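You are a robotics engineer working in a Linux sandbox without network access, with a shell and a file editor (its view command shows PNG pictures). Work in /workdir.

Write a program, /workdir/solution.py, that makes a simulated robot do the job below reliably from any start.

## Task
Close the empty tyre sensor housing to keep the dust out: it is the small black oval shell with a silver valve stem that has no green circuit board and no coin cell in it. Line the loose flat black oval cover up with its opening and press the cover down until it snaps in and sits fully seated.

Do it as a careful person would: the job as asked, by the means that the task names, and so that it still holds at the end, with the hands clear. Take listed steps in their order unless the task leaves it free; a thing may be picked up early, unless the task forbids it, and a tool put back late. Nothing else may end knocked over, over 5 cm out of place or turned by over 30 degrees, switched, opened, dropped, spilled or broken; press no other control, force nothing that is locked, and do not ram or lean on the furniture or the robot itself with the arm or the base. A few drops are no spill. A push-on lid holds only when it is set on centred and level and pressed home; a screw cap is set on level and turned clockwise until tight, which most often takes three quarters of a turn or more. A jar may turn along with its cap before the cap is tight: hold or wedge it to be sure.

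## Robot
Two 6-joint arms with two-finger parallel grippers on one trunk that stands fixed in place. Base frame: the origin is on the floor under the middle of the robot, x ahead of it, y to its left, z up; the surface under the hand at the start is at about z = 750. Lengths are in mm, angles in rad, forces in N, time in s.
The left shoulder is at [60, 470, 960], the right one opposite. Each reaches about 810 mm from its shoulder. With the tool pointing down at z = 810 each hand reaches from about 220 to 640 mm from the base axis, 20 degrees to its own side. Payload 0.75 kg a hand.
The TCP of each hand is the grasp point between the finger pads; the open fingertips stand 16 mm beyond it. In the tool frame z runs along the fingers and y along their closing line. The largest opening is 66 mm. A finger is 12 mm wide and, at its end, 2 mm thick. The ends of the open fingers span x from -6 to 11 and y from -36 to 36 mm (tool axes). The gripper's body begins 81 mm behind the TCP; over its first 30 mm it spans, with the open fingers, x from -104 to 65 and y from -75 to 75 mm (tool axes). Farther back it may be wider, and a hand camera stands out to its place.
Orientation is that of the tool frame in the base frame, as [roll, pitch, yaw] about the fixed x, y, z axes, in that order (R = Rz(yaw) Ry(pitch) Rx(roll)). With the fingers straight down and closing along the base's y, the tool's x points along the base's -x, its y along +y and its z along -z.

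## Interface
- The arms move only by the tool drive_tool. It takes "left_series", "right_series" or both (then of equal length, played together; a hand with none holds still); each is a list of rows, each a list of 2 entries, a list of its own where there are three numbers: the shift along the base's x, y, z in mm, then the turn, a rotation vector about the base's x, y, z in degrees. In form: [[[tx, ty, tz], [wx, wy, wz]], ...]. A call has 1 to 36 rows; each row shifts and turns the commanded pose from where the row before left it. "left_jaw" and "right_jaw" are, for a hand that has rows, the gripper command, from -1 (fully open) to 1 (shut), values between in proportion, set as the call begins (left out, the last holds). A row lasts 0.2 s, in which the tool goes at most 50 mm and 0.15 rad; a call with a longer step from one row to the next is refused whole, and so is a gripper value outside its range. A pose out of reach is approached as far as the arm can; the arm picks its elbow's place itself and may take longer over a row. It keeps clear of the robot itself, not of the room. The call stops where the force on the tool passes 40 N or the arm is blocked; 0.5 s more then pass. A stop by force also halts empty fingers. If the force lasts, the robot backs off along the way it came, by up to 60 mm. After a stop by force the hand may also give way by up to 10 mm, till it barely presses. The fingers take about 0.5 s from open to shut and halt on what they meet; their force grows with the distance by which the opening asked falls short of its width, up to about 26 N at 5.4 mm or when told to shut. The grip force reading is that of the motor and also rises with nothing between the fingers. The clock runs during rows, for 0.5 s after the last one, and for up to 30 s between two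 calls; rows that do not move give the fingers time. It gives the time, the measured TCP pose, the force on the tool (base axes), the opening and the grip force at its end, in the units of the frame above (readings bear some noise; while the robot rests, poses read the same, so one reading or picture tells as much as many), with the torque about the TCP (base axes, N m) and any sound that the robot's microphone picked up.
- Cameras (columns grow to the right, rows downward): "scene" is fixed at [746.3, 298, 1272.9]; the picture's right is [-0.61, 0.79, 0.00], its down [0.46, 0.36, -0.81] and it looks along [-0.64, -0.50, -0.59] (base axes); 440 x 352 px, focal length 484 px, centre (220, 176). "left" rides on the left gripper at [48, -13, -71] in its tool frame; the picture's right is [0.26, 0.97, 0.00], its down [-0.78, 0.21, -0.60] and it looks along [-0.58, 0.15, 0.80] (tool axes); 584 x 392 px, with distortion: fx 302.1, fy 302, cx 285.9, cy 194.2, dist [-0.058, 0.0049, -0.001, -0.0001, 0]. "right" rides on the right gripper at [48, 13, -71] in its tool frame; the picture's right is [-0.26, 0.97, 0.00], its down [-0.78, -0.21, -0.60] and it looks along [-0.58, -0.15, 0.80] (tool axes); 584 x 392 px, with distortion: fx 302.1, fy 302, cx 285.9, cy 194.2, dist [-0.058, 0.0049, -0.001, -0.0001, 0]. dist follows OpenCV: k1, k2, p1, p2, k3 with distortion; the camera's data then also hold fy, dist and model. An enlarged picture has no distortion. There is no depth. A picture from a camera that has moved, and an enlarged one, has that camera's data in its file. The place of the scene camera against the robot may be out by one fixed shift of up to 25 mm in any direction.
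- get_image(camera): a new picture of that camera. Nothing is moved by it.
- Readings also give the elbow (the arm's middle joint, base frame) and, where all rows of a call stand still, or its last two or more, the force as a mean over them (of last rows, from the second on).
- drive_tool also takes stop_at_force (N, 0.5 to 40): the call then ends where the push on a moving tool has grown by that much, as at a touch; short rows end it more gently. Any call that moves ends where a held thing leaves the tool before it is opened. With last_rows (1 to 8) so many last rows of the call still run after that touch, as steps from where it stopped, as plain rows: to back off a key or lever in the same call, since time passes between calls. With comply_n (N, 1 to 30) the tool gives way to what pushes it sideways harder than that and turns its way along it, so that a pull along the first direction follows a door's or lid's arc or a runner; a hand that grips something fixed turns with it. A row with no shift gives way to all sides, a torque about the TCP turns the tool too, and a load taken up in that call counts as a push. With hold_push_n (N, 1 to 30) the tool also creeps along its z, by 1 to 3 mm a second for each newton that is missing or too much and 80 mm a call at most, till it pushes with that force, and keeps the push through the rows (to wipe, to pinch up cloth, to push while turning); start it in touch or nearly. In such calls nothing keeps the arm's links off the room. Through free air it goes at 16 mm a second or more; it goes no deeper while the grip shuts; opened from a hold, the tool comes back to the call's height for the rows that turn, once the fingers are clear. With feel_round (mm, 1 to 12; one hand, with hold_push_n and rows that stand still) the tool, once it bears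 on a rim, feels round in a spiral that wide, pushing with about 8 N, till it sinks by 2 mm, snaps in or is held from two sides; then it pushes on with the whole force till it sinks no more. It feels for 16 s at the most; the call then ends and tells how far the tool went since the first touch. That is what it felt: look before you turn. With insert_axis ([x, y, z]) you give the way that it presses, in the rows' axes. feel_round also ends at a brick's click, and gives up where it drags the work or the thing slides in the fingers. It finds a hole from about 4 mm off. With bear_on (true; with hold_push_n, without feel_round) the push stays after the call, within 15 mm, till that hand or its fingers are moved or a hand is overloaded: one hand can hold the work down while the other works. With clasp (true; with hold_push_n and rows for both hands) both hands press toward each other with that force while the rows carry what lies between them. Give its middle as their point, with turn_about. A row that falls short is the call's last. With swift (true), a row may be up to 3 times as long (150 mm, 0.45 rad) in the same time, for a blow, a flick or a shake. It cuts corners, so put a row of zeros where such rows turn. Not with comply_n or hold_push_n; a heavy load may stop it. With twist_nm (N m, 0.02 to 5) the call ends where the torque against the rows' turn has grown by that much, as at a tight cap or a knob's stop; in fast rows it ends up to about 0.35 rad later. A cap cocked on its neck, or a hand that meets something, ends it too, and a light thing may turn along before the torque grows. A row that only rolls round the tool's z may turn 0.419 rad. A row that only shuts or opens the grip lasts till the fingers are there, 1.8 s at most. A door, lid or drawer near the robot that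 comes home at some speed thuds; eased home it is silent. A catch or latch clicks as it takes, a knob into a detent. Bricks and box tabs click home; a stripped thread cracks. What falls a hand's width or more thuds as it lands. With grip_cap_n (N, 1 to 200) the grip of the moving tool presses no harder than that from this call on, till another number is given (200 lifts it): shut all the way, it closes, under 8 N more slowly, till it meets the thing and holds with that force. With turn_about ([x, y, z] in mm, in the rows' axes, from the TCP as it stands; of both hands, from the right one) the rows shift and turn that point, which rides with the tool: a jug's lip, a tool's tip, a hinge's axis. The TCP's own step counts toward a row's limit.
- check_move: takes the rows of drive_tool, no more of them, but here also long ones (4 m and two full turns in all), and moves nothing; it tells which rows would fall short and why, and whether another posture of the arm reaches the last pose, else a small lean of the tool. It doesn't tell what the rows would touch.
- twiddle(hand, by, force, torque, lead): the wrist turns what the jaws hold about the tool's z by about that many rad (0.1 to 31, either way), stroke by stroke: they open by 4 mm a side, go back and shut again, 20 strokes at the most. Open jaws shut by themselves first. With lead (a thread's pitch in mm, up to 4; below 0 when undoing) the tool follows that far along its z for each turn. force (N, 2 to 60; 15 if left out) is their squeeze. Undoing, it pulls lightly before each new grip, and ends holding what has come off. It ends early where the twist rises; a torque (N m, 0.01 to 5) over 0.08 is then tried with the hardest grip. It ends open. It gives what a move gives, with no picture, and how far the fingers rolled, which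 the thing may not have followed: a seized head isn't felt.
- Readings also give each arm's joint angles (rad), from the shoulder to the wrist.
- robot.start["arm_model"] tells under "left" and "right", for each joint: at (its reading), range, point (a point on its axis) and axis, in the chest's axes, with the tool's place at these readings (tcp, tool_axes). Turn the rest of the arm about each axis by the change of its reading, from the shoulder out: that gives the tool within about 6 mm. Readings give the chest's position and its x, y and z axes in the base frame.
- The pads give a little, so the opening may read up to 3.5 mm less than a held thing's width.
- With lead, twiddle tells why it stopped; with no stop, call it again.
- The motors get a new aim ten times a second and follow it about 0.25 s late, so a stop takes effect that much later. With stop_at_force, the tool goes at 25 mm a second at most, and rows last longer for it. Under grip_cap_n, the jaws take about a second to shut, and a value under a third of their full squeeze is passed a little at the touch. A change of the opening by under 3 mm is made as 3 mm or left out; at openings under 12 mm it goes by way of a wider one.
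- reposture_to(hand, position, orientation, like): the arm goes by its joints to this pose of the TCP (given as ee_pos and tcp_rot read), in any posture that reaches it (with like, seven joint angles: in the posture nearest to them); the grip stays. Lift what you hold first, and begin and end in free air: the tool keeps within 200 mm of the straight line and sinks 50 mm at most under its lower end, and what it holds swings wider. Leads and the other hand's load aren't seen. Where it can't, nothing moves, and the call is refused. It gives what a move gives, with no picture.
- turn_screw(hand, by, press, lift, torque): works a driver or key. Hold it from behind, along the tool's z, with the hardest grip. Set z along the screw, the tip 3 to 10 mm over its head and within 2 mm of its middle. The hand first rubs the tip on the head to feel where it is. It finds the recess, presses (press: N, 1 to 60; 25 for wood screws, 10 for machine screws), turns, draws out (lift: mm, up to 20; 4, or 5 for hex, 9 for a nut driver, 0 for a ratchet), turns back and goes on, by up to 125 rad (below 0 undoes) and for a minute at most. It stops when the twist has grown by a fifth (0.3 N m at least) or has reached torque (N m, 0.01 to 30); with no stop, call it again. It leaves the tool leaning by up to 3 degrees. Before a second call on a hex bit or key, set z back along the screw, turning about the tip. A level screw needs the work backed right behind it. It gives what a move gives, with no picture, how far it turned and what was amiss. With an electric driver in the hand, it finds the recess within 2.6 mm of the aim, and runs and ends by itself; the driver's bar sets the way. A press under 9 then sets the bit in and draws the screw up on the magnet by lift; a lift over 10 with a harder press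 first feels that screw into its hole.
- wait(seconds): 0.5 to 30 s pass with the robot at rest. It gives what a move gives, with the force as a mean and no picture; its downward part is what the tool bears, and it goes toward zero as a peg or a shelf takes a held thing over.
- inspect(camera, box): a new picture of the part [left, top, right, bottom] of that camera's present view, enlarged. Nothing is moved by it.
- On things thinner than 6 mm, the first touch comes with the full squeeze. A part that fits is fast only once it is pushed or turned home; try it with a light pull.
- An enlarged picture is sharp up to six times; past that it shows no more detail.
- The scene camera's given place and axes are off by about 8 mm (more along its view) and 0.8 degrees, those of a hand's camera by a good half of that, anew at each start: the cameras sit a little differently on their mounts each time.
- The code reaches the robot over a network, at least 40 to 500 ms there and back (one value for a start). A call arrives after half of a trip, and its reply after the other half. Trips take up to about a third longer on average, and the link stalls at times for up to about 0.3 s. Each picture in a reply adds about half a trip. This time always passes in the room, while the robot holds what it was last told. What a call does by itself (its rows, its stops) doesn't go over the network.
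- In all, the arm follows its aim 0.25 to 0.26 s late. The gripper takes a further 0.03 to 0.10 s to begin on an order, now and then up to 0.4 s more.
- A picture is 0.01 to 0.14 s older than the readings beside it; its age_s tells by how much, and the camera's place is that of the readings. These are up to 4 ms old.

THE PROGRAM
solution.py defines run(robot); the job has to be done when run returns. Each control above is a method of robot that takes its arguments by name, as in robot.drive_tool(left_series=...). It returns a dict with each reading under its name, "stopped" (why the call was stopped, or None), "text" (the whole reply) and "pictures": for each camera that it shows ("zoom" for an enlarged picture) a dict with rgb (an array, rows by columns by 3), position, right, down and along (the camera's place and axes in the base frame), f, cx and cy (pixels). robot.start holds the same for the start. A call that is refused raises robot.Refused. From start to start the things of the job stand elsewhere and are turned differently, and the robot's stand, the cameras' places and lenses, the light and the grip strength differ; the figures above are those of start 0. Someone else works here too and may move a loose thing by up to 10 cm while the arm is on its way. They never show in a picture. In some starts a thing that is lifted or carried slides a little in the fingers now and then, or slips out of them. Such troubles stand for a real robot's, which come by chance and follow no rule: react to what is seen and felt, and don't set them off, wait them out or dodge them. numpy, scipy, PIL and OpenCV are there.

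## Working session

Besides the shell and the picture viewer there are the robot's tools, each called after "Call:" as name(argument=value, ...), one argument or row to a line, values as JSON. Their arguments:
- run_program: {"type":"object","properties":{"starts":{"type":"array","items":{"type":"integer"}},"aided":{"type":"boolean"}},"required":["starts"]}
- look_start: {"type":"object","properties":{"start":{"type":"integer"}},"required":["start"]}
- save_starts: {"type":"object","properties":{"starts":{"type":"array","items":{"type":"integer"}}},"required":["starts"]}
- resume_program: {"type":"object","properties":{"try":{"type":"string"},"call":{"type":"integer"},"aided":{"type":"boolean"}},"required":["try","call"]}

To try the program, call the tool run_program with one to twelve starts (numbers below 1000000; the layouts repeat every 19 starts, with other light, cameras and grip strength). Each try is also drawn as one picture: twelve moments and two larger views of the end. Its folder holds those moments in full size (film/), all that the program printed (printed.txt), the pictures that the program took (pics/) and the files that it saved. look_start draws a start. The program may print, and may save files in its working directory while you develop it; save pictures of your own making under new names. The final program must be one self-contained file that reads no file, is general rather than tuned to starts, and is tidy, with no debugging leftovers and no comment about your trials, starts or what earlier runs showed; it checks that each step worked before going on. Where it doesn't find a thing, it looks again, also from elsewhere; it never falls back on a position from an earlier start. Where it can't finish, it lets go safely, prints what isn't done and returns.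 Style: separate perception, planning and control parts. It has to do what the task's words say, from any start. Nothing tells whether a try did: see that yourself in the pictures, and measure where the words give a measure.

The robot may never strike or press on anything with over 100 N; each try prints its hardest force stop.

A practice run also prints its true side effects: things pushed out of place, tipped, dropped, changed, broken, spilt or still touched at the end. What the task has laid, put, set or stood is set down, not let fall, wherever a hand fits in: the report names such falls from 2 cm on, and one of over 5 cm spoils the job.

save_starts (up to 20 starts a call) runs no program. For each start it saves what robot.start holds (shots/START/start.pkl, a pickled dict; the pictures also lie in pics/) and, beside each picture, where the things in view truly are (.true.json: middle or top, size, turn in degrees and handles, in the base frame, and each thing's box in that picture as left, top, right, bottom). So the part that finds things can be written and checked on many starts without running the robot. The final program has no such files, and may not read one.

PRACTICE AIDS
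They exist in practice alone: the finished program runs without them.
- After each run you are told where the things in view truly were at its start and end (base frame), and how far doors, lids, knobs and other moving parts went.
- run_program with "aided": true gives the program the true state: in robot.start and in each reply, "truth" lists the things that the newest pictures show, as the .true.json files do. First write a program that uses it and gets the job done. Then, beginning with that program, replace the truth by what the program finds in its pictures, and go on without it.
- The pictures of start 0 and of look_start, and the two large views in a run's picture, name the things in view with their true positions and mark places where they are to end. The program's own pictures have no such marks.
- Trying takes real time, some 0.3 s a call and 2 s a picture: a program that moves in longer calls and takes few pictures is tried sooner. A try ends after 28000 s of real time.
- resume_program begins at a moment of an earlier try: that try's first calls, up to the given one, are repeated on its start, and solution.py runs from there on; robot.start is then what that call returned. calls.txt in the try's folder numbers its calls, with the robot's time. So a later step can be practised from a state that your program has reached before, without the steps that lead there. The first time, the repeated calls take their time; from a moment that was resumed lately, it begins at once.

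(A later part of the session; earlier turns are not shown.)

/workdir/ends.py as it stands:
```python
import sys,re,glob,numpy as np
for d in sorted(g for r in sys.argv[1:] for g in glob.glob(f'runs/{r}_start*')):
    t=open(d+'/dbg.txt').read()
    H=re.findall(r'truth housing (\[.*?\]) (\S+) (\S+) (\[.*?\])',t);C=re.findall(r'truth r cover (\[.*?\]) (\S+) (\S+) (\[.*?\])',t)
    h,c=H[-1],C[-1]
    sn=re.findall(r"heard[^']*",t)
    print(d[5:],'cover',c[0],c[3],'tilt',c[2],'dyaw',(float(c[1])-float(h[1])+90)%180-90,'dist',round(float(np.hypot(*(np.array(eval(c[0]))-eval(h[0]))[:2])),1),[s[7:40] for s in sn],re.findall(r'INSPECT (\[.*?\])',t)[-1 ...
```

```bash
cd /workdir; ls; wc -l src/*.py; cat mk.sh; python3 ends.py 066; cat runs/066_start367/dbg.txt | head -150
```

```text
dev.py
e1.py
e2.py
ed.py
ends.py
keep.py
lg.sh
m1.py
m2.py
m3.py
m4.py
m5.py
m6.py
m7.py
m8.py
mk.sh
mont.py
mp.py
old
pics
plan19.py
reg.py
runs
sh.py
shots
solution.py
speck.py
specks.npy
src
start0
t1.py
t10.py
t11.py
t12.py
t13.py
t14.py
t15.py
t16.py
t17.py
t18.py
t19.py
t2.py
t20.py
t21.py
t22.py
t23.py
t24.py
t25.py
t26.py
t27.py
t28.py
t29.py
t3.py
t30.py
t31.py
t32.py
t33.py
t34.py
t35.py
t36.py
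t4.py
t5.py
t6.py
t7.py
t8.py
t9.py
v
x1.py
x10.py
x11.py
x12.py
x13.py
x14.py
x15.py
x2.py
x3.py
x4.py
x5.py
x6.py
x7.py
x8.py
x8b.py
x9.py
xlib.py
xres.py
  141 src/a_geom.py
  412 src/b_vision.py
  143 src/c_plan.py
  268 src/d_arm.py
  443 src/e_job.py
   14 src/f_run.py
 1421 total
#!/bin/bash
cat src/[a-z]_*.py "$@" > solution.py
066_start325 cover [402.0, -14.0, 761.0] [759.0, 762.0] tilt 0 dyaw -1.0 dist 19.0 ['snap'] ['[-0.22 -0.24  2.64  0.15  0.21 -0.91]']
066_start328 cover [334.0, 2.0, 761.0] [759.0, 762.0] tilt 0 dyaw 0.0 dist 19.3 ['snap'] ['[-1.07  0.13  2.49 -0.02 -0.53  0.18]']
066_start329 cover [381.0, -21.0, 761.0] [759.0, 762.0] tilt 0 dyaw 1.0 dist 19.0 ['snap'] ['[-0.62  0.27  2.64 -0.18  0.8   0.74]']
066_start330 cover [490.0, -13.0, 761.0] [759.0, 762.0] tilt 0 dyaw 0.0 dist 18.9 ['snap'] ['[-0.54  0.06  2.46  0.02 -0.33 -0.26]']
066_start333 cover [316.0, 31.0, 761.0] [759.0, 763.0] tilt 0 dyaw -1.0 dist 19.4 ['snap'] ['[-0.19 -0.24  2.68  0.45  0.53 -0.7 ]']
066_start334 cover [545.0, -76.0, 761.0] [759.0, 763.0] tilt 0 dyaw -1.0 dist 18.9 ['snap'] ['[-0.78  0.16  2.45  0.08  0.14 -0.7 ]']
066_start336 cover [473.0, 20.0, 761.0] [759.0, 762.0] tilt 0 dyaw 0.0 dist 19.1 ['snap'] ['[-0.77  0.47  2.39 -0.12 -0.56  0.05]']
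066_start344 cover [396.0, -15.0, 761.0] [759.0, 763.0] tilt 0 dyaw -1.0 dist 19.3 ['snap'] ['[ 0.63 -0.4   2.76 -0.22  1.7  -0.94]']
066_start348 cover [389.0, -46.0, 761.0] [759.0, 762.0] tilt 0 dyaw 0.0 dist 19.0 ['snap'] ['[ 0.32  0.2   2.6  -0.19  0.81 -0.45]']
066_start355 cover [474.0, 24.0, 761.0] [759.0, 762.0] tilt 0 dyaw 0.0 dist 19.1 ['snap'] ['[-0.81  0.    2.36 -0.08 -0.72  0.17]']
066_start367 cover [395.0, -281.0, 759.0] [752.0, 766.0] tilt 10 dyaw 0.0 dist 19.6 [] ['[-1.78 -0.54  2.63 -0.17  0.75 -0.35]']
066_start386 cover [394.0, -30.0, 761.0] [759.0, 762.0] tilt 0 dyaw -1.0 dist 19.2 ['snap'] ['[-0.29  0.11  2.48 -0.31 -0.45  0.1 ]']
      truth housing [364.0, -33.0, 763.0] 93.0 0 [750.0, 776.0]
      truth r cover [400.0, 150.0, 751.0] -90.0 0 [750.0, 753.0]
    travel l [250. 380. 950.] 180 err [ 0.5 -1.   4.4 -0.5 -1.2  0.1]
    travel r [ 250. -380.  950.] 180 err [-0.9 -0.2  4.   0.5 -1.5  0.1]
    travel l [250. 110. 980.] 180 err [ 3.8 -0.7 -4.9  0.   0.3  0.1]
[1] c9 l scan<survey<take_s hous 71/82 rel [-108.25  149.79 -216.92   -1.49   -4.3    93.01] abs [361.2 -40.2 757.6] -86.8 [-4.  -1.6]
[2] c10 l scan<survey<take_s cove 0.81 rel [-123.43  -31.54 -227.23    5.36    2.35  -91.68] abs [376.1 141.2 747.3] 88.4 [2.1 4.9]
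    travel l [374.  12. 860.] 93 err [-2.   0.5 -0.4  0.7  0.4  0.1]
[3] c12 l overlook<draw_near hous 71/87 rel [-47.37   0.47 -98.76   4.4   -5.59 179.51] abs [373.2 -33.9 760.2] -87.0 [-3.9 -2.1]
    travel l [380. -30. 819.] 93 err [-1.5  2.  -0.8  0.4  0.1 -0.1]
[4] c14 l slide<draw_nearer< hous 78/87 rel [   6.58    0.    -56.88   13.72    6.88 -178.73] abs [383.5 -29.4 761. ] -86.4 [0.6 0.3]
    travel l [383. -30. 796.] 93 err [-0.8  1.8 -0.3  0.  -0.1 -0.2]
[5] c16 l slide<draw_nearer< hous 76/87 rel [   4.79    2.33  -35.     14.56    8.39 -178.89] abs [383.1 -28.8 760.3] -86.3 [-0.1 -0. ]
    grip 0 -> 0.0 [-0.46  0.36 -2.29]
    travel l [383. -29. 767.] 93 err [-0.9 -1.2 -1.1  0.1  0.2 -0.1]
    settle 22 [ 0.65  0.44  0.62 -0.22 -0.15  0.35]
    travel l [382. -29. 762.] 93 err [-0.8  0.4 -1.5  0.   0.1  0.2]
      truth housing [365.0, -35.0, 763.0] 93.0 0 [750.0, 776.0]
    touch moved [ 0.3 -0.1 -7.4  0.   0.   0. ] z 752.76 [-8.57, 13.47, 7.18]
      truth housing [351.0, -16.0, 763.0] 93.0 0 [750.0, 776.0]
    touch moved [-12.83  18.73   0.06  -1.26  -0.93  -0.05] z 752.82 [11.69, -16.42, 9.16]
      truth housing [350.0, -15.0, 763.0] 93.0 0 [750.0, 776.0]
    travel l [367.  -6. 792.] 93 err [ 0.3 -0.6 -2.3  0.1  0.  -0.1]
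    withdraw 790 [-2.3   3.63 36.93  0.79  0.39 -0.18]
    travel l [367.  -7. 860.] 93 err [ 1.4  0.8 -0.1 -0.1  0.  -0.1]
    travel l [363.  43. 860.] 94 err [-0.2 -2.3 -0.3 -0.   0.   0.2]
[6] c31 l overlook<draw_near hous 71/87 rel [-56.55   6.46 -97.59   2.87  -5.95 178.88] abs [360.2 -16.1 761.7] -87.0 [-3.8 -1.9]
    travel l [393. 193. 865.] 88 err [ 0.4 -0.9  3.8 -0.1 -0.1  0.3]
[7] c33 l overlook<draw_near cove 1.0 rel [ -47.54    0.01 -114.08    2.23    2.68    2.38] abs [391.9 144.8 754.6] 91.0 [2.2 2.8]
    travel l [396. 169. 797.] 91 err [-2.   2.1  1.9 -0.  -0.2 -0.4]
[8] c35 l pick_up<fetch<pers cove 0.99 rel [-18.54  -4.28 -45.62   0.12  -0.6    0.91] abs [398.6 152.5 753.8] 91.5 [-0.1 -0.6]
    travel l [398. 171. 774.] 91 err [-0.4  1.5  0.7 -0.1 -0.1  0. ]
[9] c37 l pick_up<fetch<pers cove 1.0 rel [-19.74  -1.23 -20.93  -0.16  -0.12   0.27] abs [399.5 152.6 753.7] 91.8 [-0.2 -0. ]
    travel l [399. 171. 764.] 92 err [-1.1  0.3 -0.2 -0.1 -0.1 -0.1]
    settle 45 [ 0.1  -0.17  0.13  0.36  0.48  0.39]
[10] c46 l pick_up<fetch<pers cove 0.99 rel [-18.08  -0.41  -7.83  -0.04  -0.55   0.39] abs [399.7 153.1 753.9] 91.8 [-0.5 -0.2]
    travel l [399. 171. 759.] 91 err [-1.   1.2 -2.   0.2  0.2  0.1]
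    touch moved [ 1.28 -0.73 -6.21 -0.11 -0.29 -0.  ] z 750.36 [-2.58, 2.52, 7.83]
[11] c49 l pick_up<fetch<pers cove 1.0 rel [-18.36  -0.6    2.86  -0.15  -0.33   0.39] abs [400.1 153.3 753.3] 91.9 [-0.4  0. ]
    grip 0 -> 28.0 [-2.54 -0.45  0.02]
    grip 0 -> 27.0 [ 0.42 -0.12  0.09]
    withdraw 793 [ 2.33 -2.57 42.14 -0.62 -0.41 -0.19]
      truth r cover [401.0, 147.0, 794.0] -90.0 1 [792.0, 796.0]
[12] c56 l measure_hold<pick_ cove [0.99, 1.0, 0.99, 0.99, 0.99] rel [-19.2    0.05   2.26  -0.28   0.11   0.04] abs [399.6 149.3 795.2] 91.2 [-0.3  1. ]
    travel l [368. -28. 792.] 91 err [ 1.  -0.   0.6 -0.  -0.1 -0.1]
    travel l [368. -28. 792.] 93 err [-0.7 -0.  -0.7  0.   0.1  0.1]
      truth r cover [368.0, -51.0, 793.0] -88.0 6 [789.0, 798.0]
[13] c59 l line_up<persist hous 58/62 rel [  21.31   -0.44  -29.01   12.14    8.87 -178.88] abs [368.3 -10.7 759.9] -86.6 [-2.1  0.5]
    travel l [370. -20. 782.] 93 err [ 0.2 -0.3 -1.  -0.  -0.1  0.2]
      truth r cover [372.0, -43.0, 782.0] -87.0 3 [780.0, 785.0]
[14] slid True [0.0, 0.98]
[15] c62 l measure_hold<line_ cove [0.88, 0.88, 0.87, 0.89, 0.0] rel [-18.39   0.6    1.6   -0.5   -5.09  -0.39] abs [370.6 -38.1 784.7] 93.3 [-3.7  0.8]
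    travel l [371. -21. 783.] 94 err [-0.1 -1.3  0.   0.1  0.1 -0.1]
      truth r cover [372.0, -44.0, 783.0] -87.0 2 [780.0, 786.0]
[16] c64 l line_up<persist hous 53/62 rel [ 12.43   0.69 -20.29 -10.35  -0.19 179.25] abs [369.3 -12.1 760.9] -86.7 [ 0.4 -0.4]
    travel l [369.  -6. 779.] 94 err [-1.6  2.1 -5.5  0.7  0.4  0.4]
      truth r cover [369.0, -26.0, 773.0] -87.0 1 [771.0, 775.0]
[17] c66 l watch<descend<line hous rim d [-0.01 -0.17] rel [ -7.39  -0.94 -12.73  -6.87   1.24 179.09] abs [369. -12. 761.] -86.7 [0. 0.]
    travel l [369.   4. 774.] 94 err [-0.9  1.3 -1.1  0.1  0.2 -0.2]
      truth r cover [369.0, -16.0, 772.0] -88.0 1 [770.0, 774.0]
[18] c68 l watch<descend<line hous rim d [0.45 0.26] rel [-16.93  -0.73 -13.11  -7.82   1.13 179.66] abs [369.3 -12.4 761. ] -86.7 [0. 0.]
      truth r cover [370.0, -17.0, 769.0] -88.0 1 [766.0, 771.0]
[19] c72 l watch<descend<line hous rim d [-0.36  0.23] rel [-16.42   0.55  -8.98  -8.72   0.06 179.69] abs [369.5 -12.1 761. ] -86.7 [0. 0.]
      truth r cover [370.0, -16.0, 769.0] -88.0 1 [767.0, 771.0]
[20] c74 l watch<descend<line hous rim d [-0.11 -0.13] rel [-16.88   0.27  -9.29  -8.45   0.24 179.69] abs [369.3 -12.  761. ] -86.7 [0. 0.]
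    grip 34 -> 34.0 [ 0.4  -0.34  0.19]
      truth r cover [370.0, -16.0, 762.0] -88.0 0 [761.0, 764.0]
[21] c77 l set_on<persist cove 0.92 rel [-18.5    0.23  -7.04  -0.21  -4.77  -0.8 ] abs [370.  -13.7 763.6] 92.9 [-0.2  0.7]
   INSPECT [-1.78 -0.54  2.63 -0.17  0.75 -0.35] (np.float64(1.7796691589457723), np.float64(0.7235945058041114))
    travel l [369.   5. 783.] 94 err [ 1.  -1.6 -0.3  0.   0.  -0.2]
    travel l [369. -12. 783.] 93 err [ 1.9  0.3  6.3 -0.6 -0.5  0.1]
    travel l [369. -12. 778.] 93 err [ 2.2 -3.6  3.3 -0.6 -0.3 -0. ]
    settle 83 [ 0.28  0.98 -0.4   0.2  -0.13  0.32]
    travel l [369. -13. 774.] 93 err [-0.   0.2 -0.6 -0.  -0.   0.1]
      truth housing [351.0, -16.0, 763.0] 93.0 0 [750.0, 776.0]
    touch moved [  0.22  -0.65 -10.01  -0.17  -0.07   0.05] z 763.28 [-1.89, 3.78, 7.02]
    press_harder 3 moved [ 0.34 -0.5  -0.4   0.01 -0.11 -0.05] z 762.88 [-10.0, 16.2, 13.5]
      truth housing [351.0, -16.0, 763.0] 92.0 0 [750.0, 776.0]
    press_harder 3 moved [ 0.34 -0.2  -0.2   0.01 -0.11 -0.11] z 762.68 [2.0, -5.3, 13.5]
    press_harder 3 moved [-0.11  0.22 -0.3   0.05 -0.    0.12] z 762.38 [2.5, -4.0, 16.7]
    press_harder 3 moved [-0.17 -0.01 -0.7  -0.05 -0.12  0.01] z 761.68 [9.1, -11.9, 18.8]
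    press_harder 3 moved [ 0.01  0.1  -0.3   0.01  0.   -0.11] z 761.38 [9.7, -11.2, 22.8]
      truth housing [351.0, -16.0, 763.0] 91.0 0 [750.0, 776.0]
    press_harder 3 moved [-0.08  0.37 -0.09  0.24 -0.04 -0.15] z 761.29 [-2.0, 3.0, 23.6]
    press_harder 3 moved [-0.06  0.55 -0.19  0.18 -0.1  -0.1 ] z 761.1 [-6.4, 8.9, 25.0]
      truth housing [351.0, -15.0, 763.0] 91.0 0 [750.0, 776.0]
    press_harder 3 moved [-0.01  0.43 -0.39  0.11  0.    0.06] z 760.71 [0.8, -3.4, 28.2]
    press_harder 3 moved [-0.39  0.32 -1.2   0.07  0.01 -0.17] z 759.51 [-6.2, 8.2, 30.0]
      truth housing [351.0, -17.0, 763.0] 92.0 0 [750.0, 776.0]
    press_harder -27 moved [-0.97 -1.72  0.77 -0.42  0.2   0.13] z 760.29 [4.9, -6.3, 7.8]
    withdraw 790 [-1.4 -1.3 29.7  0.   0.   0. ]
SETBACK the cover did not snap in
    withdraw 791 [-0.32  0.67  0.62  0.23  0.07  0.01]
    travel l [366. -14. 860.] 93 err [-2.6  1.8 -2.5  0.3  0.1 -0.3]
    travel l [250. 110. 980.] 180 err [ 1.9  0.7  2.4 -0.4  0.  -0. ]
      truth r cover [370.0, -19.0, 759.0] -88.0 10 [751.0, 766.0]
[23] c103 l scan<survey<take_s hous 19/87 rel [ -95.59  133.89 -224.22   -2.2    -3.69   91.78] abs [347.4 -24.7 759.1] -88.2 [-3.8 -1.3]
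[23] c103 l scan<survey<take_s cove 0.76 rel [ -97.19  136.87 -226.38    7.46    9.8   -90.19] abs [349.  -27.7 756.9] 89.3 [-1.6 11.3]
[24] c104 l scan<survey<take_s hous 10/87 rel [-306.44 -156.74 -226.89    0.88    0.59   67.79] abs [558.4 265.8 754.5] -112.2 [ 1.1 -0.4]
[25] c105 l scan<survey<take_s hous 11/87 rel [-319.57 -179.26 -232.83    0.95   -0.83   70.96] abs [571.6 288.2 748.4] -109.1 [ 0.4 -1.5]
[26] c106 l scan<survey<take_s hous 7/87 rel [ -83.1   155.07 -223.35   -6.83    1.86  -70.74] abs [334.9 -45.9 760.1] 109.3 [-6.1 -1.9]
[27] c107 l scan<survey<take_s hous 10/87 rel [-288.3  -136.56 -214.77   -1.04    0.6    84.58] abs [540.3 245.7 766.7] -95.5 [-0.3  0.7]
    travel l [250. 380. 950.] 180 err [ 0.6  1.5  4.9 -0.5 -0.9  0.3]
    travel r [ 250. -110.  980.] 180 err [ 1.8  1.5  1.5  0.2  0.1 -0.1]
[29] c111 r scan<survey<take_s hous 9/77 rel [-118.79  -76.9  -227.86    2.2    -1.65   94.93] abs [370.2 -31.  753.7] -85.1 [ 0.1 -2.2]
[30] c112 r scan<survey<take_s hous 3/57 rel [-125.51  143.87 -226.33    0.07    4.45 -170.53] abs [ 376.6 -251.8  754.4] 9.3 [-2.7  0.4]
    travel r [ 360. -120.  980.] 180 err [ 0.7  3.1 -2.  -0.1  0.  -0.2]
[32] c115 r scan<survey<take_s hous 9/79 rel [   1.36  -71.7  -209.91   -0.85   -1.11  -96.33] abs [359.6 -45.5 768. ] 83.5 [ 0.2 -1.1]
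[33] c116 r scan<survey<take_s hous 5/30 rel [-128.94 -102.76 -224.83   -1.48    7.41  170.87] abs [490. -15. 753.] -9.1 [4.8 1.4]
[34] c117 r scan<survey<take_s hous 3/52 rel [-128.84  145.53 -226.46    0.13    0.93    7.94] abs [ 489.  -263.3  751.8] -172.3 [0.3 0.9]
[35] c118 r scan<survey<take_s hous 11/87 rel [-213.9    20.59 -201.29   -2.2     0.02    9.79] abs [ 574.5 -138.6  776.7] -170.4 [-2.1  0.2]
[36] c119 r scan<survey<take_s hous 15/87 rel [-249.03   18.27 -229.42   -1.3    -3.51  172.07] abs [ 609.7 -136.4  748.6] -8.1 [-2.5  0.7]
    travel r [ 250. -380.  950.] 180 err [-1.1  0.3  1.8  0.5 -0.9  0.1]
    travel l [360. 120. 980.] 180 err [-0.2 -2.3 -6.5  0.3 -0.  -0.2]
[38] c123 l scan<survey<take_s hous 1/43 rel [-140.44   68.36 -205.42    0.32   -0.04   15.21] abs [500.   50.  767.7] -165.0 [0. 0.]
[39] c124 l scan<survey<take_s hous 5/68 rel [-135.46 -150.63 -227.76    2.18    3.03 -176.4 ] abs [495.8 269.1 746.6] 3.3 [-1.6  1.5]
[40] c125 l scan<survey<take_s hous 11/55 rel [   8.72  145.28 -205.75   -0.87   -2.61   91.9 ] abs [350.6 -26.4 766.9] -88.3 [-2.2 -0.7]
    travel l [300.  20. 980.] 180 err [-2.2 -3.5  0.3  0.4  0.2 -0.1]
[42] c128 l scan<survey<take_s hous 14/87 rel [ -54.53   42.28 -229.06    2.12   -1.71   90.83] abs [351.5 -24.1 750.8] -89.2 [ 0.1 -2. ]
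[43] c129 l scan<survey<take_s hous 5/87 rel [ -41.47   68.71 -217.85   -2.35   -2.76  -96.95] abs [338.5 -50.6 761.8] 82.9 [ 0.7 -3.6]
[44] c130 l scan<survey<take_s hous 13/87 rel [-362.43    5.49 -228.95   -1.9     0.54  -83.75] abs [659.5  12.2 750.2] 96.2 [-1.5 -1.2]
[45] c131 l scan<survey<take_s hous 9/87 rel [ -50.78   19.21 -222.63   10.09    1.54  109.82] abs [347.8  -1.1 757.4] -70.4 [ 6.  -5.8]
[46] c132 l scan<survey<take_s hous 0/87 rel [-343.44  339.63 -216.02    0.42    0.22  -11.91] abs [ 640.  -322.   760.7] 168.0 [0. 0.]
    travel l [250. 380. 950.] 180 err [ 1.2 -0.7  4.8 -0.7 -1.1  0.3]
    travel r [300. -20. 980.] 180 err [ 1.1 -0.4 -2.  -0.8  0.3  0.1]
[48] c136 r scan<survey<take_s hous 17/87 rel [ -73.6     9.71 -218.67    0.42   -1.55   94.47] abs [373.6 -33.  759.1] -85.4 [-1.1 -2. ]
[49] c137 r scan<survey<take_s hous 7/87 rel [ -79.85   40.44 -228.82    0.4     4.82  111.45] abs [379.9 -63.9 749.4] -68.4 [3.  1.4]
[50] c138 r scan<survey<take_s hous 6/87 rel [ -55.37  -27.93 -203.08   -3.23    1.34  -62.48] abs [355.4   4.8 774.3] 117.6 [-2.7  0.1]
[51] c139 r scan<survey<take_s hous 5/37 rel [-123.03 -101.58 -228.27   -4.43    7.54  171.78] abs [422.8  78.2 747.8] -7.8 [4.  3.5]
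[52] c140 r scan<survey<take_s hous 3/37 rel [-109.98  150.66 -225.1    -3.83    5.55  172.31] abs [ 410.2 -174.   754.5] -7.4 [2.7 3. ]
    travel r [ 400. -220.  980.] 180 err [-2.2 -1.5 -4.4 -0.1  0.4  0.1]
[54] c143 r scan<survey<take_s hous 11/87 rel [-183.69  -77.94 -210.46    0.41   -1.14   15.1 ] abs [ 579.9 -143.6  763.8] -164.8 [ 0.2 -1.6]
[55] c144 r scan<survey<take_s hous 11/87 rel [-202.92  -86.83 -227.04   -2.97    4.96   40.37] abs [ 599.  -134.7  747. ] -139.6 [-1.2  5.2]
[56] c145 r scan<survey<take_s hous 3/21 rel [-106.78 -107.03 -199.49    2.      8.67  -98.38] abs [ 503.  -114.7  775.2] 81.3 [-4.3  6.5]
[57] c146 r scan<survey<take_s hous 11/87 rel [-177.92  -71.07 -195.85   -4.69   -4.51  105.61] abs [ 574.2 -150.5  778.4] -74.3 [-6.   0.9]
    travel r [ 250. -380.  950.] 180 err [ 2.3 -3.4  5.4  0.6 -1.4 -0. ]
    travel l [400. 220. 980.] 180 err [-0.3  0.6 -3.9  0.5  0.3  0.2]
[59] c150 l scan<survey<take_s hous 10/87 rel [-168.95  -32.87 -220.33    1.26    0.21  -97.45] abs [567.4 256.  755.3] 82.8 [0.9 0.5]
[60] c151 l scan<survey<take_s hous 9/87 rel [-161.39  -57.94 -215.34   -1.77    0.98 -101.55] abs [559.8 281.  760.5] 78.6 [-1.3 -1.1]
[61] c152 l scan<survey<take_s hous 7/35 rel [-114.04   93.93 -224.43    0.37   -8.41  169.64] abs [513.  129.  750.3] -9.9 [-5.2 -0.4]
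    travel l [220. 220. 980.] 180 err [ 1.1 -1.4  4.6 -0.3 -0.1 -0.2]
[63] c155 l scan<survey<take_s hous 16/87 rel [-125.57  242.71 -222.68   -2.21   -3.7    91.94] abs [346.3 -25.5 763.3] -88.2 [-3.7 -1.1]
[64] c156 l scan<survey<take_s hous 12/87 rel [-345.52  -54.17 -236.82   -0.79   -0.89   41.38] abs [567.3 270.5 748.2] -138.8 [-0.8 -0.6]
[65] c157 l scan<survey<take_s hous 7/87 rel [-126.62  265.55 -234.54    1.31   -1.29  -73.47] abs [347.3 -48.4 751.5] 106.3 [1.7 0.1]
[66] c158 l scan<survey<take_s hous 15/87 rel [-324.97  -39.11 -219.37   -0.37   -2.76 -123.94] abs [546.7 255.6 765.7] 55.8 [ 1.6 -1.2]
[67] c159 l scan<survey<take_s hous 8/87 rel [-120.97  224.65 -238.39    0.36   -3.19   76.68] abs [341.8  -7.5 747.5] -103.5 [-1.4 -2.8]
    travel l [250. 380. 950.] 180 err [ 0.4 -0.2  1.5 -0.5 -0.6 -0. ]
    travel r [ 220. -220.  980.] 180 err [-4.1  2.4 -2.8 -0.3  0.3 -0.2]
[69] c163 r scan<survey<take_s hous 2/29 rel [-103.81 -109.18 -222.4    -0.33    0.28   -2.79] abs [ 319.  -110.   753.7] 177.0 [0. 0.]
[70] c164 r scan<survey<take_s hous 11/87 rel [-393.17  -90.51 -219.17   -0.99    3.58 -154.88] abs [ 608.3 -129.7  755.6] 24.9 [-2.8  0.3]
```

```bash
cd /workdir; cat src/e_job.py
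```

```text
# ---------------------------------------------------------------- the job

class Job:
    """The steps of the job; one hand works at a time while the other is parked."""

    LOOKOUTS = [(250, 110), (360, 120), (300, 20), (400, 220), (220, 220)]

    def __init__(self, robot):
        self.robot = robot
        self.hands = [Hand(robot, "left"), Hand(robot, "right")]
        self.hand = self.hands[0]
        self.poses = {}
        self.rim = None
        self.home = None
        self.setback = None

    @property
    def closed(self):
        """Whether the cover has snapped in under a press, and has not popped out since."""
        heard = self.hand.heard
        return SEATED_COVER in self.poses and heard.rfind("snap") > heard.rfind("pop")

    # ---- moving between places

    def prepare(self):
        for hand in self.hands:
            hand.anchor()
            self.park(hand)
            hand.mount = locate_camera([hand.start_picture, hand.picture()], hand.mount, hand.opening)

    def park(self, hand):
        self.go_high(hand, upright(250, np.copysign(380, hand.shoulder[1, 3]), 950, 180))

    def stand_clear(self):
        self.park(self.hand)

    def go_high(self, hand, tips):
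        """Go to a pose well over the table with the empty hand wide open; its skew is unknown there."""
        hand.rise(TRANSIT_HEIGHT)
        hand.skew = frame()
        hand.travel(leaning(tips, hand.shoulder), FULL_OPENING)

    def use(self, hand):
        if hand is not self.hand:
            self.stand_clear()
        self.hand = hand

    def closer(self):
        """The hand that is to close the housing."""
        housing, cover, shoulders = self.poses[HOUSING], self.poses[COVER], [hand.shoulder for hand in self.hands]
        return min(self.hands, key=lambda hand: closing_effort(housing, cover, hand.shoulder, shoulders))

    # ---- looking

    def pose(self, part):
        """A part's last measured pose, end for end if need be so that it points the same way as the hand."""
        return aligned(self.poses[part], self.hand.tips[:3, 0])

    def scan(self, wanted):
        """Look for the wanted parts all over the hand's view; gives those that are still missing."""
        hand, seen = self.hand, {}
        table = shift(440, 0, TABLE_HEIGHT + 6)
        for guess in search_ovals(hand.view(hand.picture()), table, (200, 360), range(0, 180, 12), 2.0, 5):
            view = hand.close_up(30, guess)
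            for part in wanted:
                pose = None if part in seen else LOCATE[part](view, guess @ shift(z=part.height - 6), 14)
                if pose is not None:
                    seen[part] = inverse(hand.tips) @ pose
                    break
            if len(seen) == len(wanted):
                break
        if HOUSING in seen:
            housing = hand.level_by(hand.tips @ seen[HOUSING], 1.0)
            self.home = housing if self.home is None else self.home
        self.poses.update({part: level(hand.tips @ pose) for part, pose in seen.items()})
        return [part for part in wanted if part not in seen]

    def survey(self):
        """Look for the empty housing and the cover from as many lookouts as it takes; gives what stays missing."""
        missing = [HOUSING, COVER]
        for x, y in self.LOOKOUTS:
            for hand in sorted(self.hands, key=lambda hand: hand is not self.hand):
                self.use(hand)
                self.go_high(hand, upright(x, np.copysign(y, hand.shoulder[1, 3]), 980, 180))
                missing = self.scan(missing)
                if not missing:
                    return missing
        return missing

    def sight(self, part, reach):
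        """Measure a part from where the hand is, and level the hand by it if it is sure to lie level."""
        hand = self.hand
        view = hand.past_cover(hand.close_up(reach + 5, self.poses[part]))
        pose = LOCATE[part](view, self.poses[part], reach)
        if pose is None:
            raise Missing(f"the {part.name} is not where it was")
        if part is HOUSING and hand.held is None:
            self.rim = learn_rim(view, pose)
        if part is not RESTING_COVER:
            pose = hand.level_by(pose, 1.0 if part is HOUSING or reach > 20 else 0.5)
        self.poses[part] = pose

    def go_over(self, part):
        above = facing(self.poses[part], self.hand.shoulder) @ shift(45, 0, TRANSIT_HEIGHT - part.height)
        self.go_high(self.hand, above)

    def overlook(self, part):
        """Go over a part with the empty hand and measure it from there."""
        self.go_over(part)
        try:
            self.sight(part, 40)
        except Missing:
            if part is HOUSING or self.scan([part]):
                raise
            self.go_over(part)
            self.sight(part, 40)

    # ---- sliding things with the shut fingertips

    def bear_on(self, place, way=(0, 0, 0)):
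        """Set the fingertips lightly on a place, leaning so that they can go on by `way`."""
        hand = self.hand
        hand.settle(shift(z=13) @ leaning(place, hand.shoulder, way), 1.2, 2.5, 1.5)
        hand.land()

    def slide(self, part, spot, way):
        """Set the shut fingertips on a spot in a part's frame, measuring it on the way down, and slide them."""
        hand = self.hand
        for height, reach in ((60, 30), (35, 8)):
            in_view = level(self.pose(part) @ shift(max(spot[0], -15), spot[1]))
            hand.travel(shift(z=height) @ leaning(in_view, hand.shoulder, way), 40)
            self.sight(part, reach)
        hand.grip(0)
        self.bear_on(level(self.pose(part) @ shift(*spot)), way)
        hand.touch(way)
        self.poses[part] = shift(*way) @ self.poses[part]
        hand.withdraw()

    def draw_nearer(self, part):
        """Go over a part, and if need be draw it within reach: the housing by its floor, the cover from behind."""
        for _ in range(3):
            self.overlook(part)
            way = way_in(self.poses[part], self.hand.shoulder)
            if not way.any():
                return
            self.slide(part, (0, 0, -8) if part is HOUSING else behind(self.pose(part), way), way)
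        raise Setback(f"the {part.name} would not come nearer")

    # ---- handling the cover

    def pick_up(self):
        """Take the cover from the table by its long edges, near the end that faces the hand's camera."""
        hand = self.hand
        for height, reach in ((45, 15), (20, 8)):
            hand.travel(self.pose(COVER) @ shift(GRIP_PLACE, 0, height), 39)
            self.sight(COVER, reach)
        for _ in range(3):
            hand.settle(self.pose(COVER) @ shift(GRIP_PLACE, 0, 8), 0.8, 2, 0.5)
            self.sight(COVER, 4)
            if span(hand.tips, self.pose(COVER) @ shift(GRIP_PLACE)) < 1.5:
                break
        hand.land()
        self.sight(COVER, 4)
        if abs(hand.pinch()) > 0.9:
            hand.loosen()
            raise Setback("the fingers missed the cover")
        self.lift(self.pose(COVER))
        self.measure_hold()

    def straddle(self, part, place):
        """Set the open fingers down on both sides of a cover at the housing, `place` along from its middle."""
        hand = self.hand
        for height, reach in ((60, 20), (32, 10)):
            hand.travel(leaning(level(self.pose(part)) @ shift(place, 0, height), hand.shoulder), 40)
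            self.sight(part, reach)
        self.bear_on(level(self.pose(part)) @ shift(place))
        hand.touch()

    def take_off(self, place):
        """Take the cover from on or by the housing. Fingers that shut on the housing climb until they clear its rim."""
        hand = self.hand
        self.straddle(RESTING_COVER, place)
        excess = hand.pinch()
        over_rim = shift(z=HOUSING.height) @ hand.tips
        for _ in range(5):
            if excess < 0.9:
                break
            hand.loosen()
            hand.withdraw()
            hand.settle(shift(z=4) @ over_rim, 1.2, 2, 1.5)
            hand.settle(over_rim, 1.2, 0.3, 1.5)
            excess = hand.pinch()
            over_rim = shift(z=0.6) @ over_rim
        if not -5 < excess < 0.9:
            hand.loosen()
            raise Setback("the fingers missed the cover at the housing")
        self.lift(self.pose(RESTING_COVER))

    def lift(self, cover):
        hand = self.hand
        hand.held = shift((inverse(hand.tips) @ cover)[0, 3], 0, 2)
        hand.withdraw()

    def measure_hold(self):
        """Find how the cover sits in the fingers."""
        hand = self.hand
        held = locate_held_cover(hand.close_up(10, hand.tips @ hand.held), hand.tips, hand.held)
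        if held is None or held[2, 2] < np.cos(np.radians(15)):
            raise Setback("the cover sits badly in the fingers")
        hand.held = held

    def holds_fast(self, view):
        """Whether the cover still sits in the fingers as it did."""
        view = view.without(self.poses[HOUSING], hull_of(HOUSING, 1), STEM)
        return not has_slid(view, self.hand.tips @ self.hand.held)

    def carry(self, goal):
        """Take the held cover to carrying height over a pose."""
        hand = self.hand
        above = goal @ inverse(hand.held)
        above[2, 3] = TABLE_HEIGHT + CARRY_HEIGHT
        for pose in carry_path(hand.tips, above):
            hand.travel(leaning(pose, hand.shoulder))

    def put_down(self, margin, hands):
        """Lay the held cover on a spot that these hands reach, `margin` clear of the housing's last known place."""
        hand, shoulders = self.hand, [each.shoulder for each in hands]
        spot = facing(free_spot(self.poses[HOUSING], margin, shoulders, hand.tips), hand.shoulder)
        self.carry(spot)
        hand.travel(spot @ shift(z=14) @ inverse(hand.held))
        hand.land()
        self.poses[COVER] = level(hand.tips @ hand.held)
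        hand.held = None
        hand.grip(40)
        hand.withdraw()

    def fetch(self):
        """Bring the cover within the hand's reach if need be, and pick it up."""
        self.draw_nearer(COVER)
        if clearance(self.poses[HOUSING], self.poses[COVER]) < 5:
            raise Setback("the cover lies too near the housing")
        self.pick_up()

    def find_crowded(self, missing):
        """Look closely for a cover on or by the housing, where either may hide the other; tells if it is too near."""
        if missing == [HOUSING] and span(self.poses[HOUSING], self.poses[COVER]) > 65:
            self.poses[HOUSING] = aligned(self.poses[COVER], self.poses[HOUSING][:3, 0])
        hand, guess = self.hand, self.poses[HOUSING]
        self.go_over(HOUSING)
        view = hand.close_up(75, guess)
        cover = locate_resting_cover(view, guess, 75)
        if cover is None:
            return False
        housing = locate_covered_housing(view, cover, guess)
        if housing is None and HOUSING not in missing:
            raise Missing("the housing is not where it was")
        if housing is None:
            housing = aligned(level(cover), guess[:3, 0]) @ shift(z=-COVER.height)
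        self.poses[HOUSING], self.poses[RESTING_COVER] = housing, facing(level(cover), hand.shoulder)
        return clearance(housing, cover) < ELBOW_ROOM

    def separate(self):
        """Get the cover away from the housing: lay it aside, or shove it where the fingers have no room."""
        hand, housing, cover = self.hand, self.poses[HOUSING], self.poses[RESTING_COVER]
        hand.travel(leaning(cover @ shift(z=85), hand.shoulder))
        self.sight(RESTING_COVER, 30)
        place = grip_place(housing, cover)
        if place is None:
            self.slide(RESTING_COVER, *shove(housing, cover))
        else:
            self.take_off(place)
            self.put_down(45, [hand])

    def take_stock(self):
        """Find both parts, and see to it that the cover lies flat on the table with room for the fingers."""
        for _ in range(4):
            missing = self.survey()
            if not missing and clearance(self.poses[HOUSING], self.poses[COVER]) > ELBOW_ROOM:
                return
            if len(self.poses) > 1:
                self.use(self.closer())
                if self.find_crowded(missing):
                    self.separate()
                    continue
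            if missing:
                raise Setback(f"the {missing[0].name} was not found")
            return
        raise Setback("the cover lies too near the housing")

    # ---- closing the housing

    def hover(self, ahead, gap):
        """The pose of the fingertips with the held cover `gap` over the rim and `ahead` of the opening."""
        return leaning(hovering(self.pose(HOUSING) @ shift(-ahead), self.hand.held, gap), self.hand.shoulder)

    def watch(self):
        """Follow the housing's rim past the held cover's end; tells whether the cover still sits as it did."""
        hand = self.hand
        view = hand.close_up(8, self.poses[HOUSING], hand.tips @ hand.held)
        if not self.holds_fast(view):
            return False
        housing = follow_rim(hand.past_cover(view), self.rim, self.poses[HOUSING], 4)
        if housing is not None:
            self.poses[HOUSING] = housing
        return True

    def lined_up(self):
        hand = self.hand
        along, across = misalignment(hand.tips @ hand.held, self.pose(HOUSING))
        return along < 0.8 and across < 0.6 and abs(hand.tips[2, 3] - self.hover(0, RELEASE_GAP)[2, 3]) < 2.5

    def descend(self):
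        """From over the housing, line the cover up just over the opening; tells if it stayed put in the fingers."""
        hand = self.hand
        for ahead, gap in ((12, 17), (2, 12)):
            hand.travel(self.hover(ahead, gap))
            if not self.watch():
                return False
        hand.relax()
        for count in range(1, 81):
            hand.nudge(self.hover(0.3, RELEASE_GAP))
            if self.lined_up() or count % 8 == 0:
                if not self.watch():
                    return False
                if self.lined_up():
                    return True
        raise Setback("the cover would not line up")

    def line_up(self):
        """Carry the held cover to the housing and line it up."""
        hand = self.hand
        self.carry(facing(self.poses[HOUSING], hand.shoulder) @ shift(-35))
        self.sight(HOUSING, 30)
        for _ in range(4):
            hand.travel(self.hover(28, 22))
            if not self.holds_fast(hand.close_up(10, hand.tips @ hand.held)):
                self.measure_hold()
                hand.travel(self.hover(28, 22))
            self.sight(HOUSING, 10)
            if self.descend():
                return
            hand.travel(self.hover(0, 22))
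        raise Setback("the cover keeps sliding in the fingers")

    def set_on(self):
        """Let the cover go, and check that it lies in line with the opening."""
        hand, housing = self.hand, self.pose(HOUSING)
        hand.held = None
        hand.grip(34)
        view = hand.close_up(7, housing)
        cover, share = fit_cover(view, housing @ shift(z=COVER.height), [2, 2, 0.1, 0.2, 0.2, 3], (3, 1.5, 0.7, 0.5))
        along, across = misalignment(cover, housing)
        if share < 0.3 or along > 1.8 or across > 1.4 or not looks_plain(view, cover):
            raise Setback("the cover lies askew on the housing")

    def press(self):
        """Press on the cover's middle with the shut fingers, harder by steps, until it snaps in."""
        hand, middle = self.hand, self.pose(HOUSING) @ shift(z=COVER.height)
        hand.travel(shift(z=14) @ hand.tips)
        hand.travel(leaning(middle @ shift(z=20), hand.shoulder), 0)
        hand.heard = ""
        self.poses[SEATED_COVER] = middle
        self.bear_on(middle)
        added = 0
        while added < 24 and not self.closed:
            hand.press_harder(3)
            added += 3
        hand.press_harder(3)
        hand.press_harder(-added - 3)
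        hand.withdraw()
        if not self.closed:
            raise Setback("the cover did not snap in")

    def close_housing(self):
        if self.closed:
            return
        self.take_stock()
        closer = self.closer()
        self.use(closer)
        self.draw_nearer(HOUSING)
        if overreach(self.poses[COVER], closer.shoulder) > SPARE_REACH:
            self.use(min(self.hands, key=lambda hand: overreach(self.poses[COVER], hand.shoulder)))
            self.fetch()
            self.put_down(HANDOVER_ROOM, self.hands)
            self.use(closer)
            self.draw_nearer(HOUSING)
        self.fetch()
        self.line_up()
        self.set_on()
        self.press()

    # ---- leaving the closed housing as it was first seen

    def turn_back(self):
        """If the closed housing has come to lie turned, turn it back on the table by its long sides."""
        hand = self.hand
        for _ in range(3):
            angle = twist_home(self.poses[SEATED_COVER], self.home)
            if abs(angle) < 20:
                return
            self.straddle(SEATED_COVER, LOW_PLACE)
            hand.grip(0, 7)
            hand.touch(twist=angle)
            self.poses[SEATED_COVER] = self.poses[SEATED_COVER] @ turn(Z, angle)
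            hand.grip(50)
            hand.withdraw()
            self.overlook(SEATED_COVER)
        raise Setback("the housing would not turn back")

    def slide_back(self):
        """If the closed housing is out of its place, slide it back by its cover."""
        for _ in range(3):
            way = way_home(self.poses[SEATED_COVER], self.home, self.hand.shoulder)
            if np.linalg.norm(way) < 25:
                return
            self.slide(SEATED_COVER, (0, 0, 0), way)
            self.overlook(SEATED_COVER)
        raise Setback("the housing would not slide back")

    # ---- setbacks

    def recover(self):
        """Get the hand clear after a setback, and lay a cover that is still held where the housing can't be."""
        hand = self.hand
        hand.withdraw()
        if hand.held is not None and hand.opening > 20:
            self.put_down(135 if isinstance(self.setback, Missing) else 45, [hand])
        hand.held = self.setback = None

    def persist(self, step, attempts):
        """Try a step until it works, recovering after each setback; tells whether it did."""
        for _ in range(attempts):
            try:
                if self.setback is not None:
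                    self.recover()
                step()
                return True
            except (Setback, self.robot.Refused) as setback:
                print(f"Setback: {setback}.")
                self.setback = setback
        return False
```

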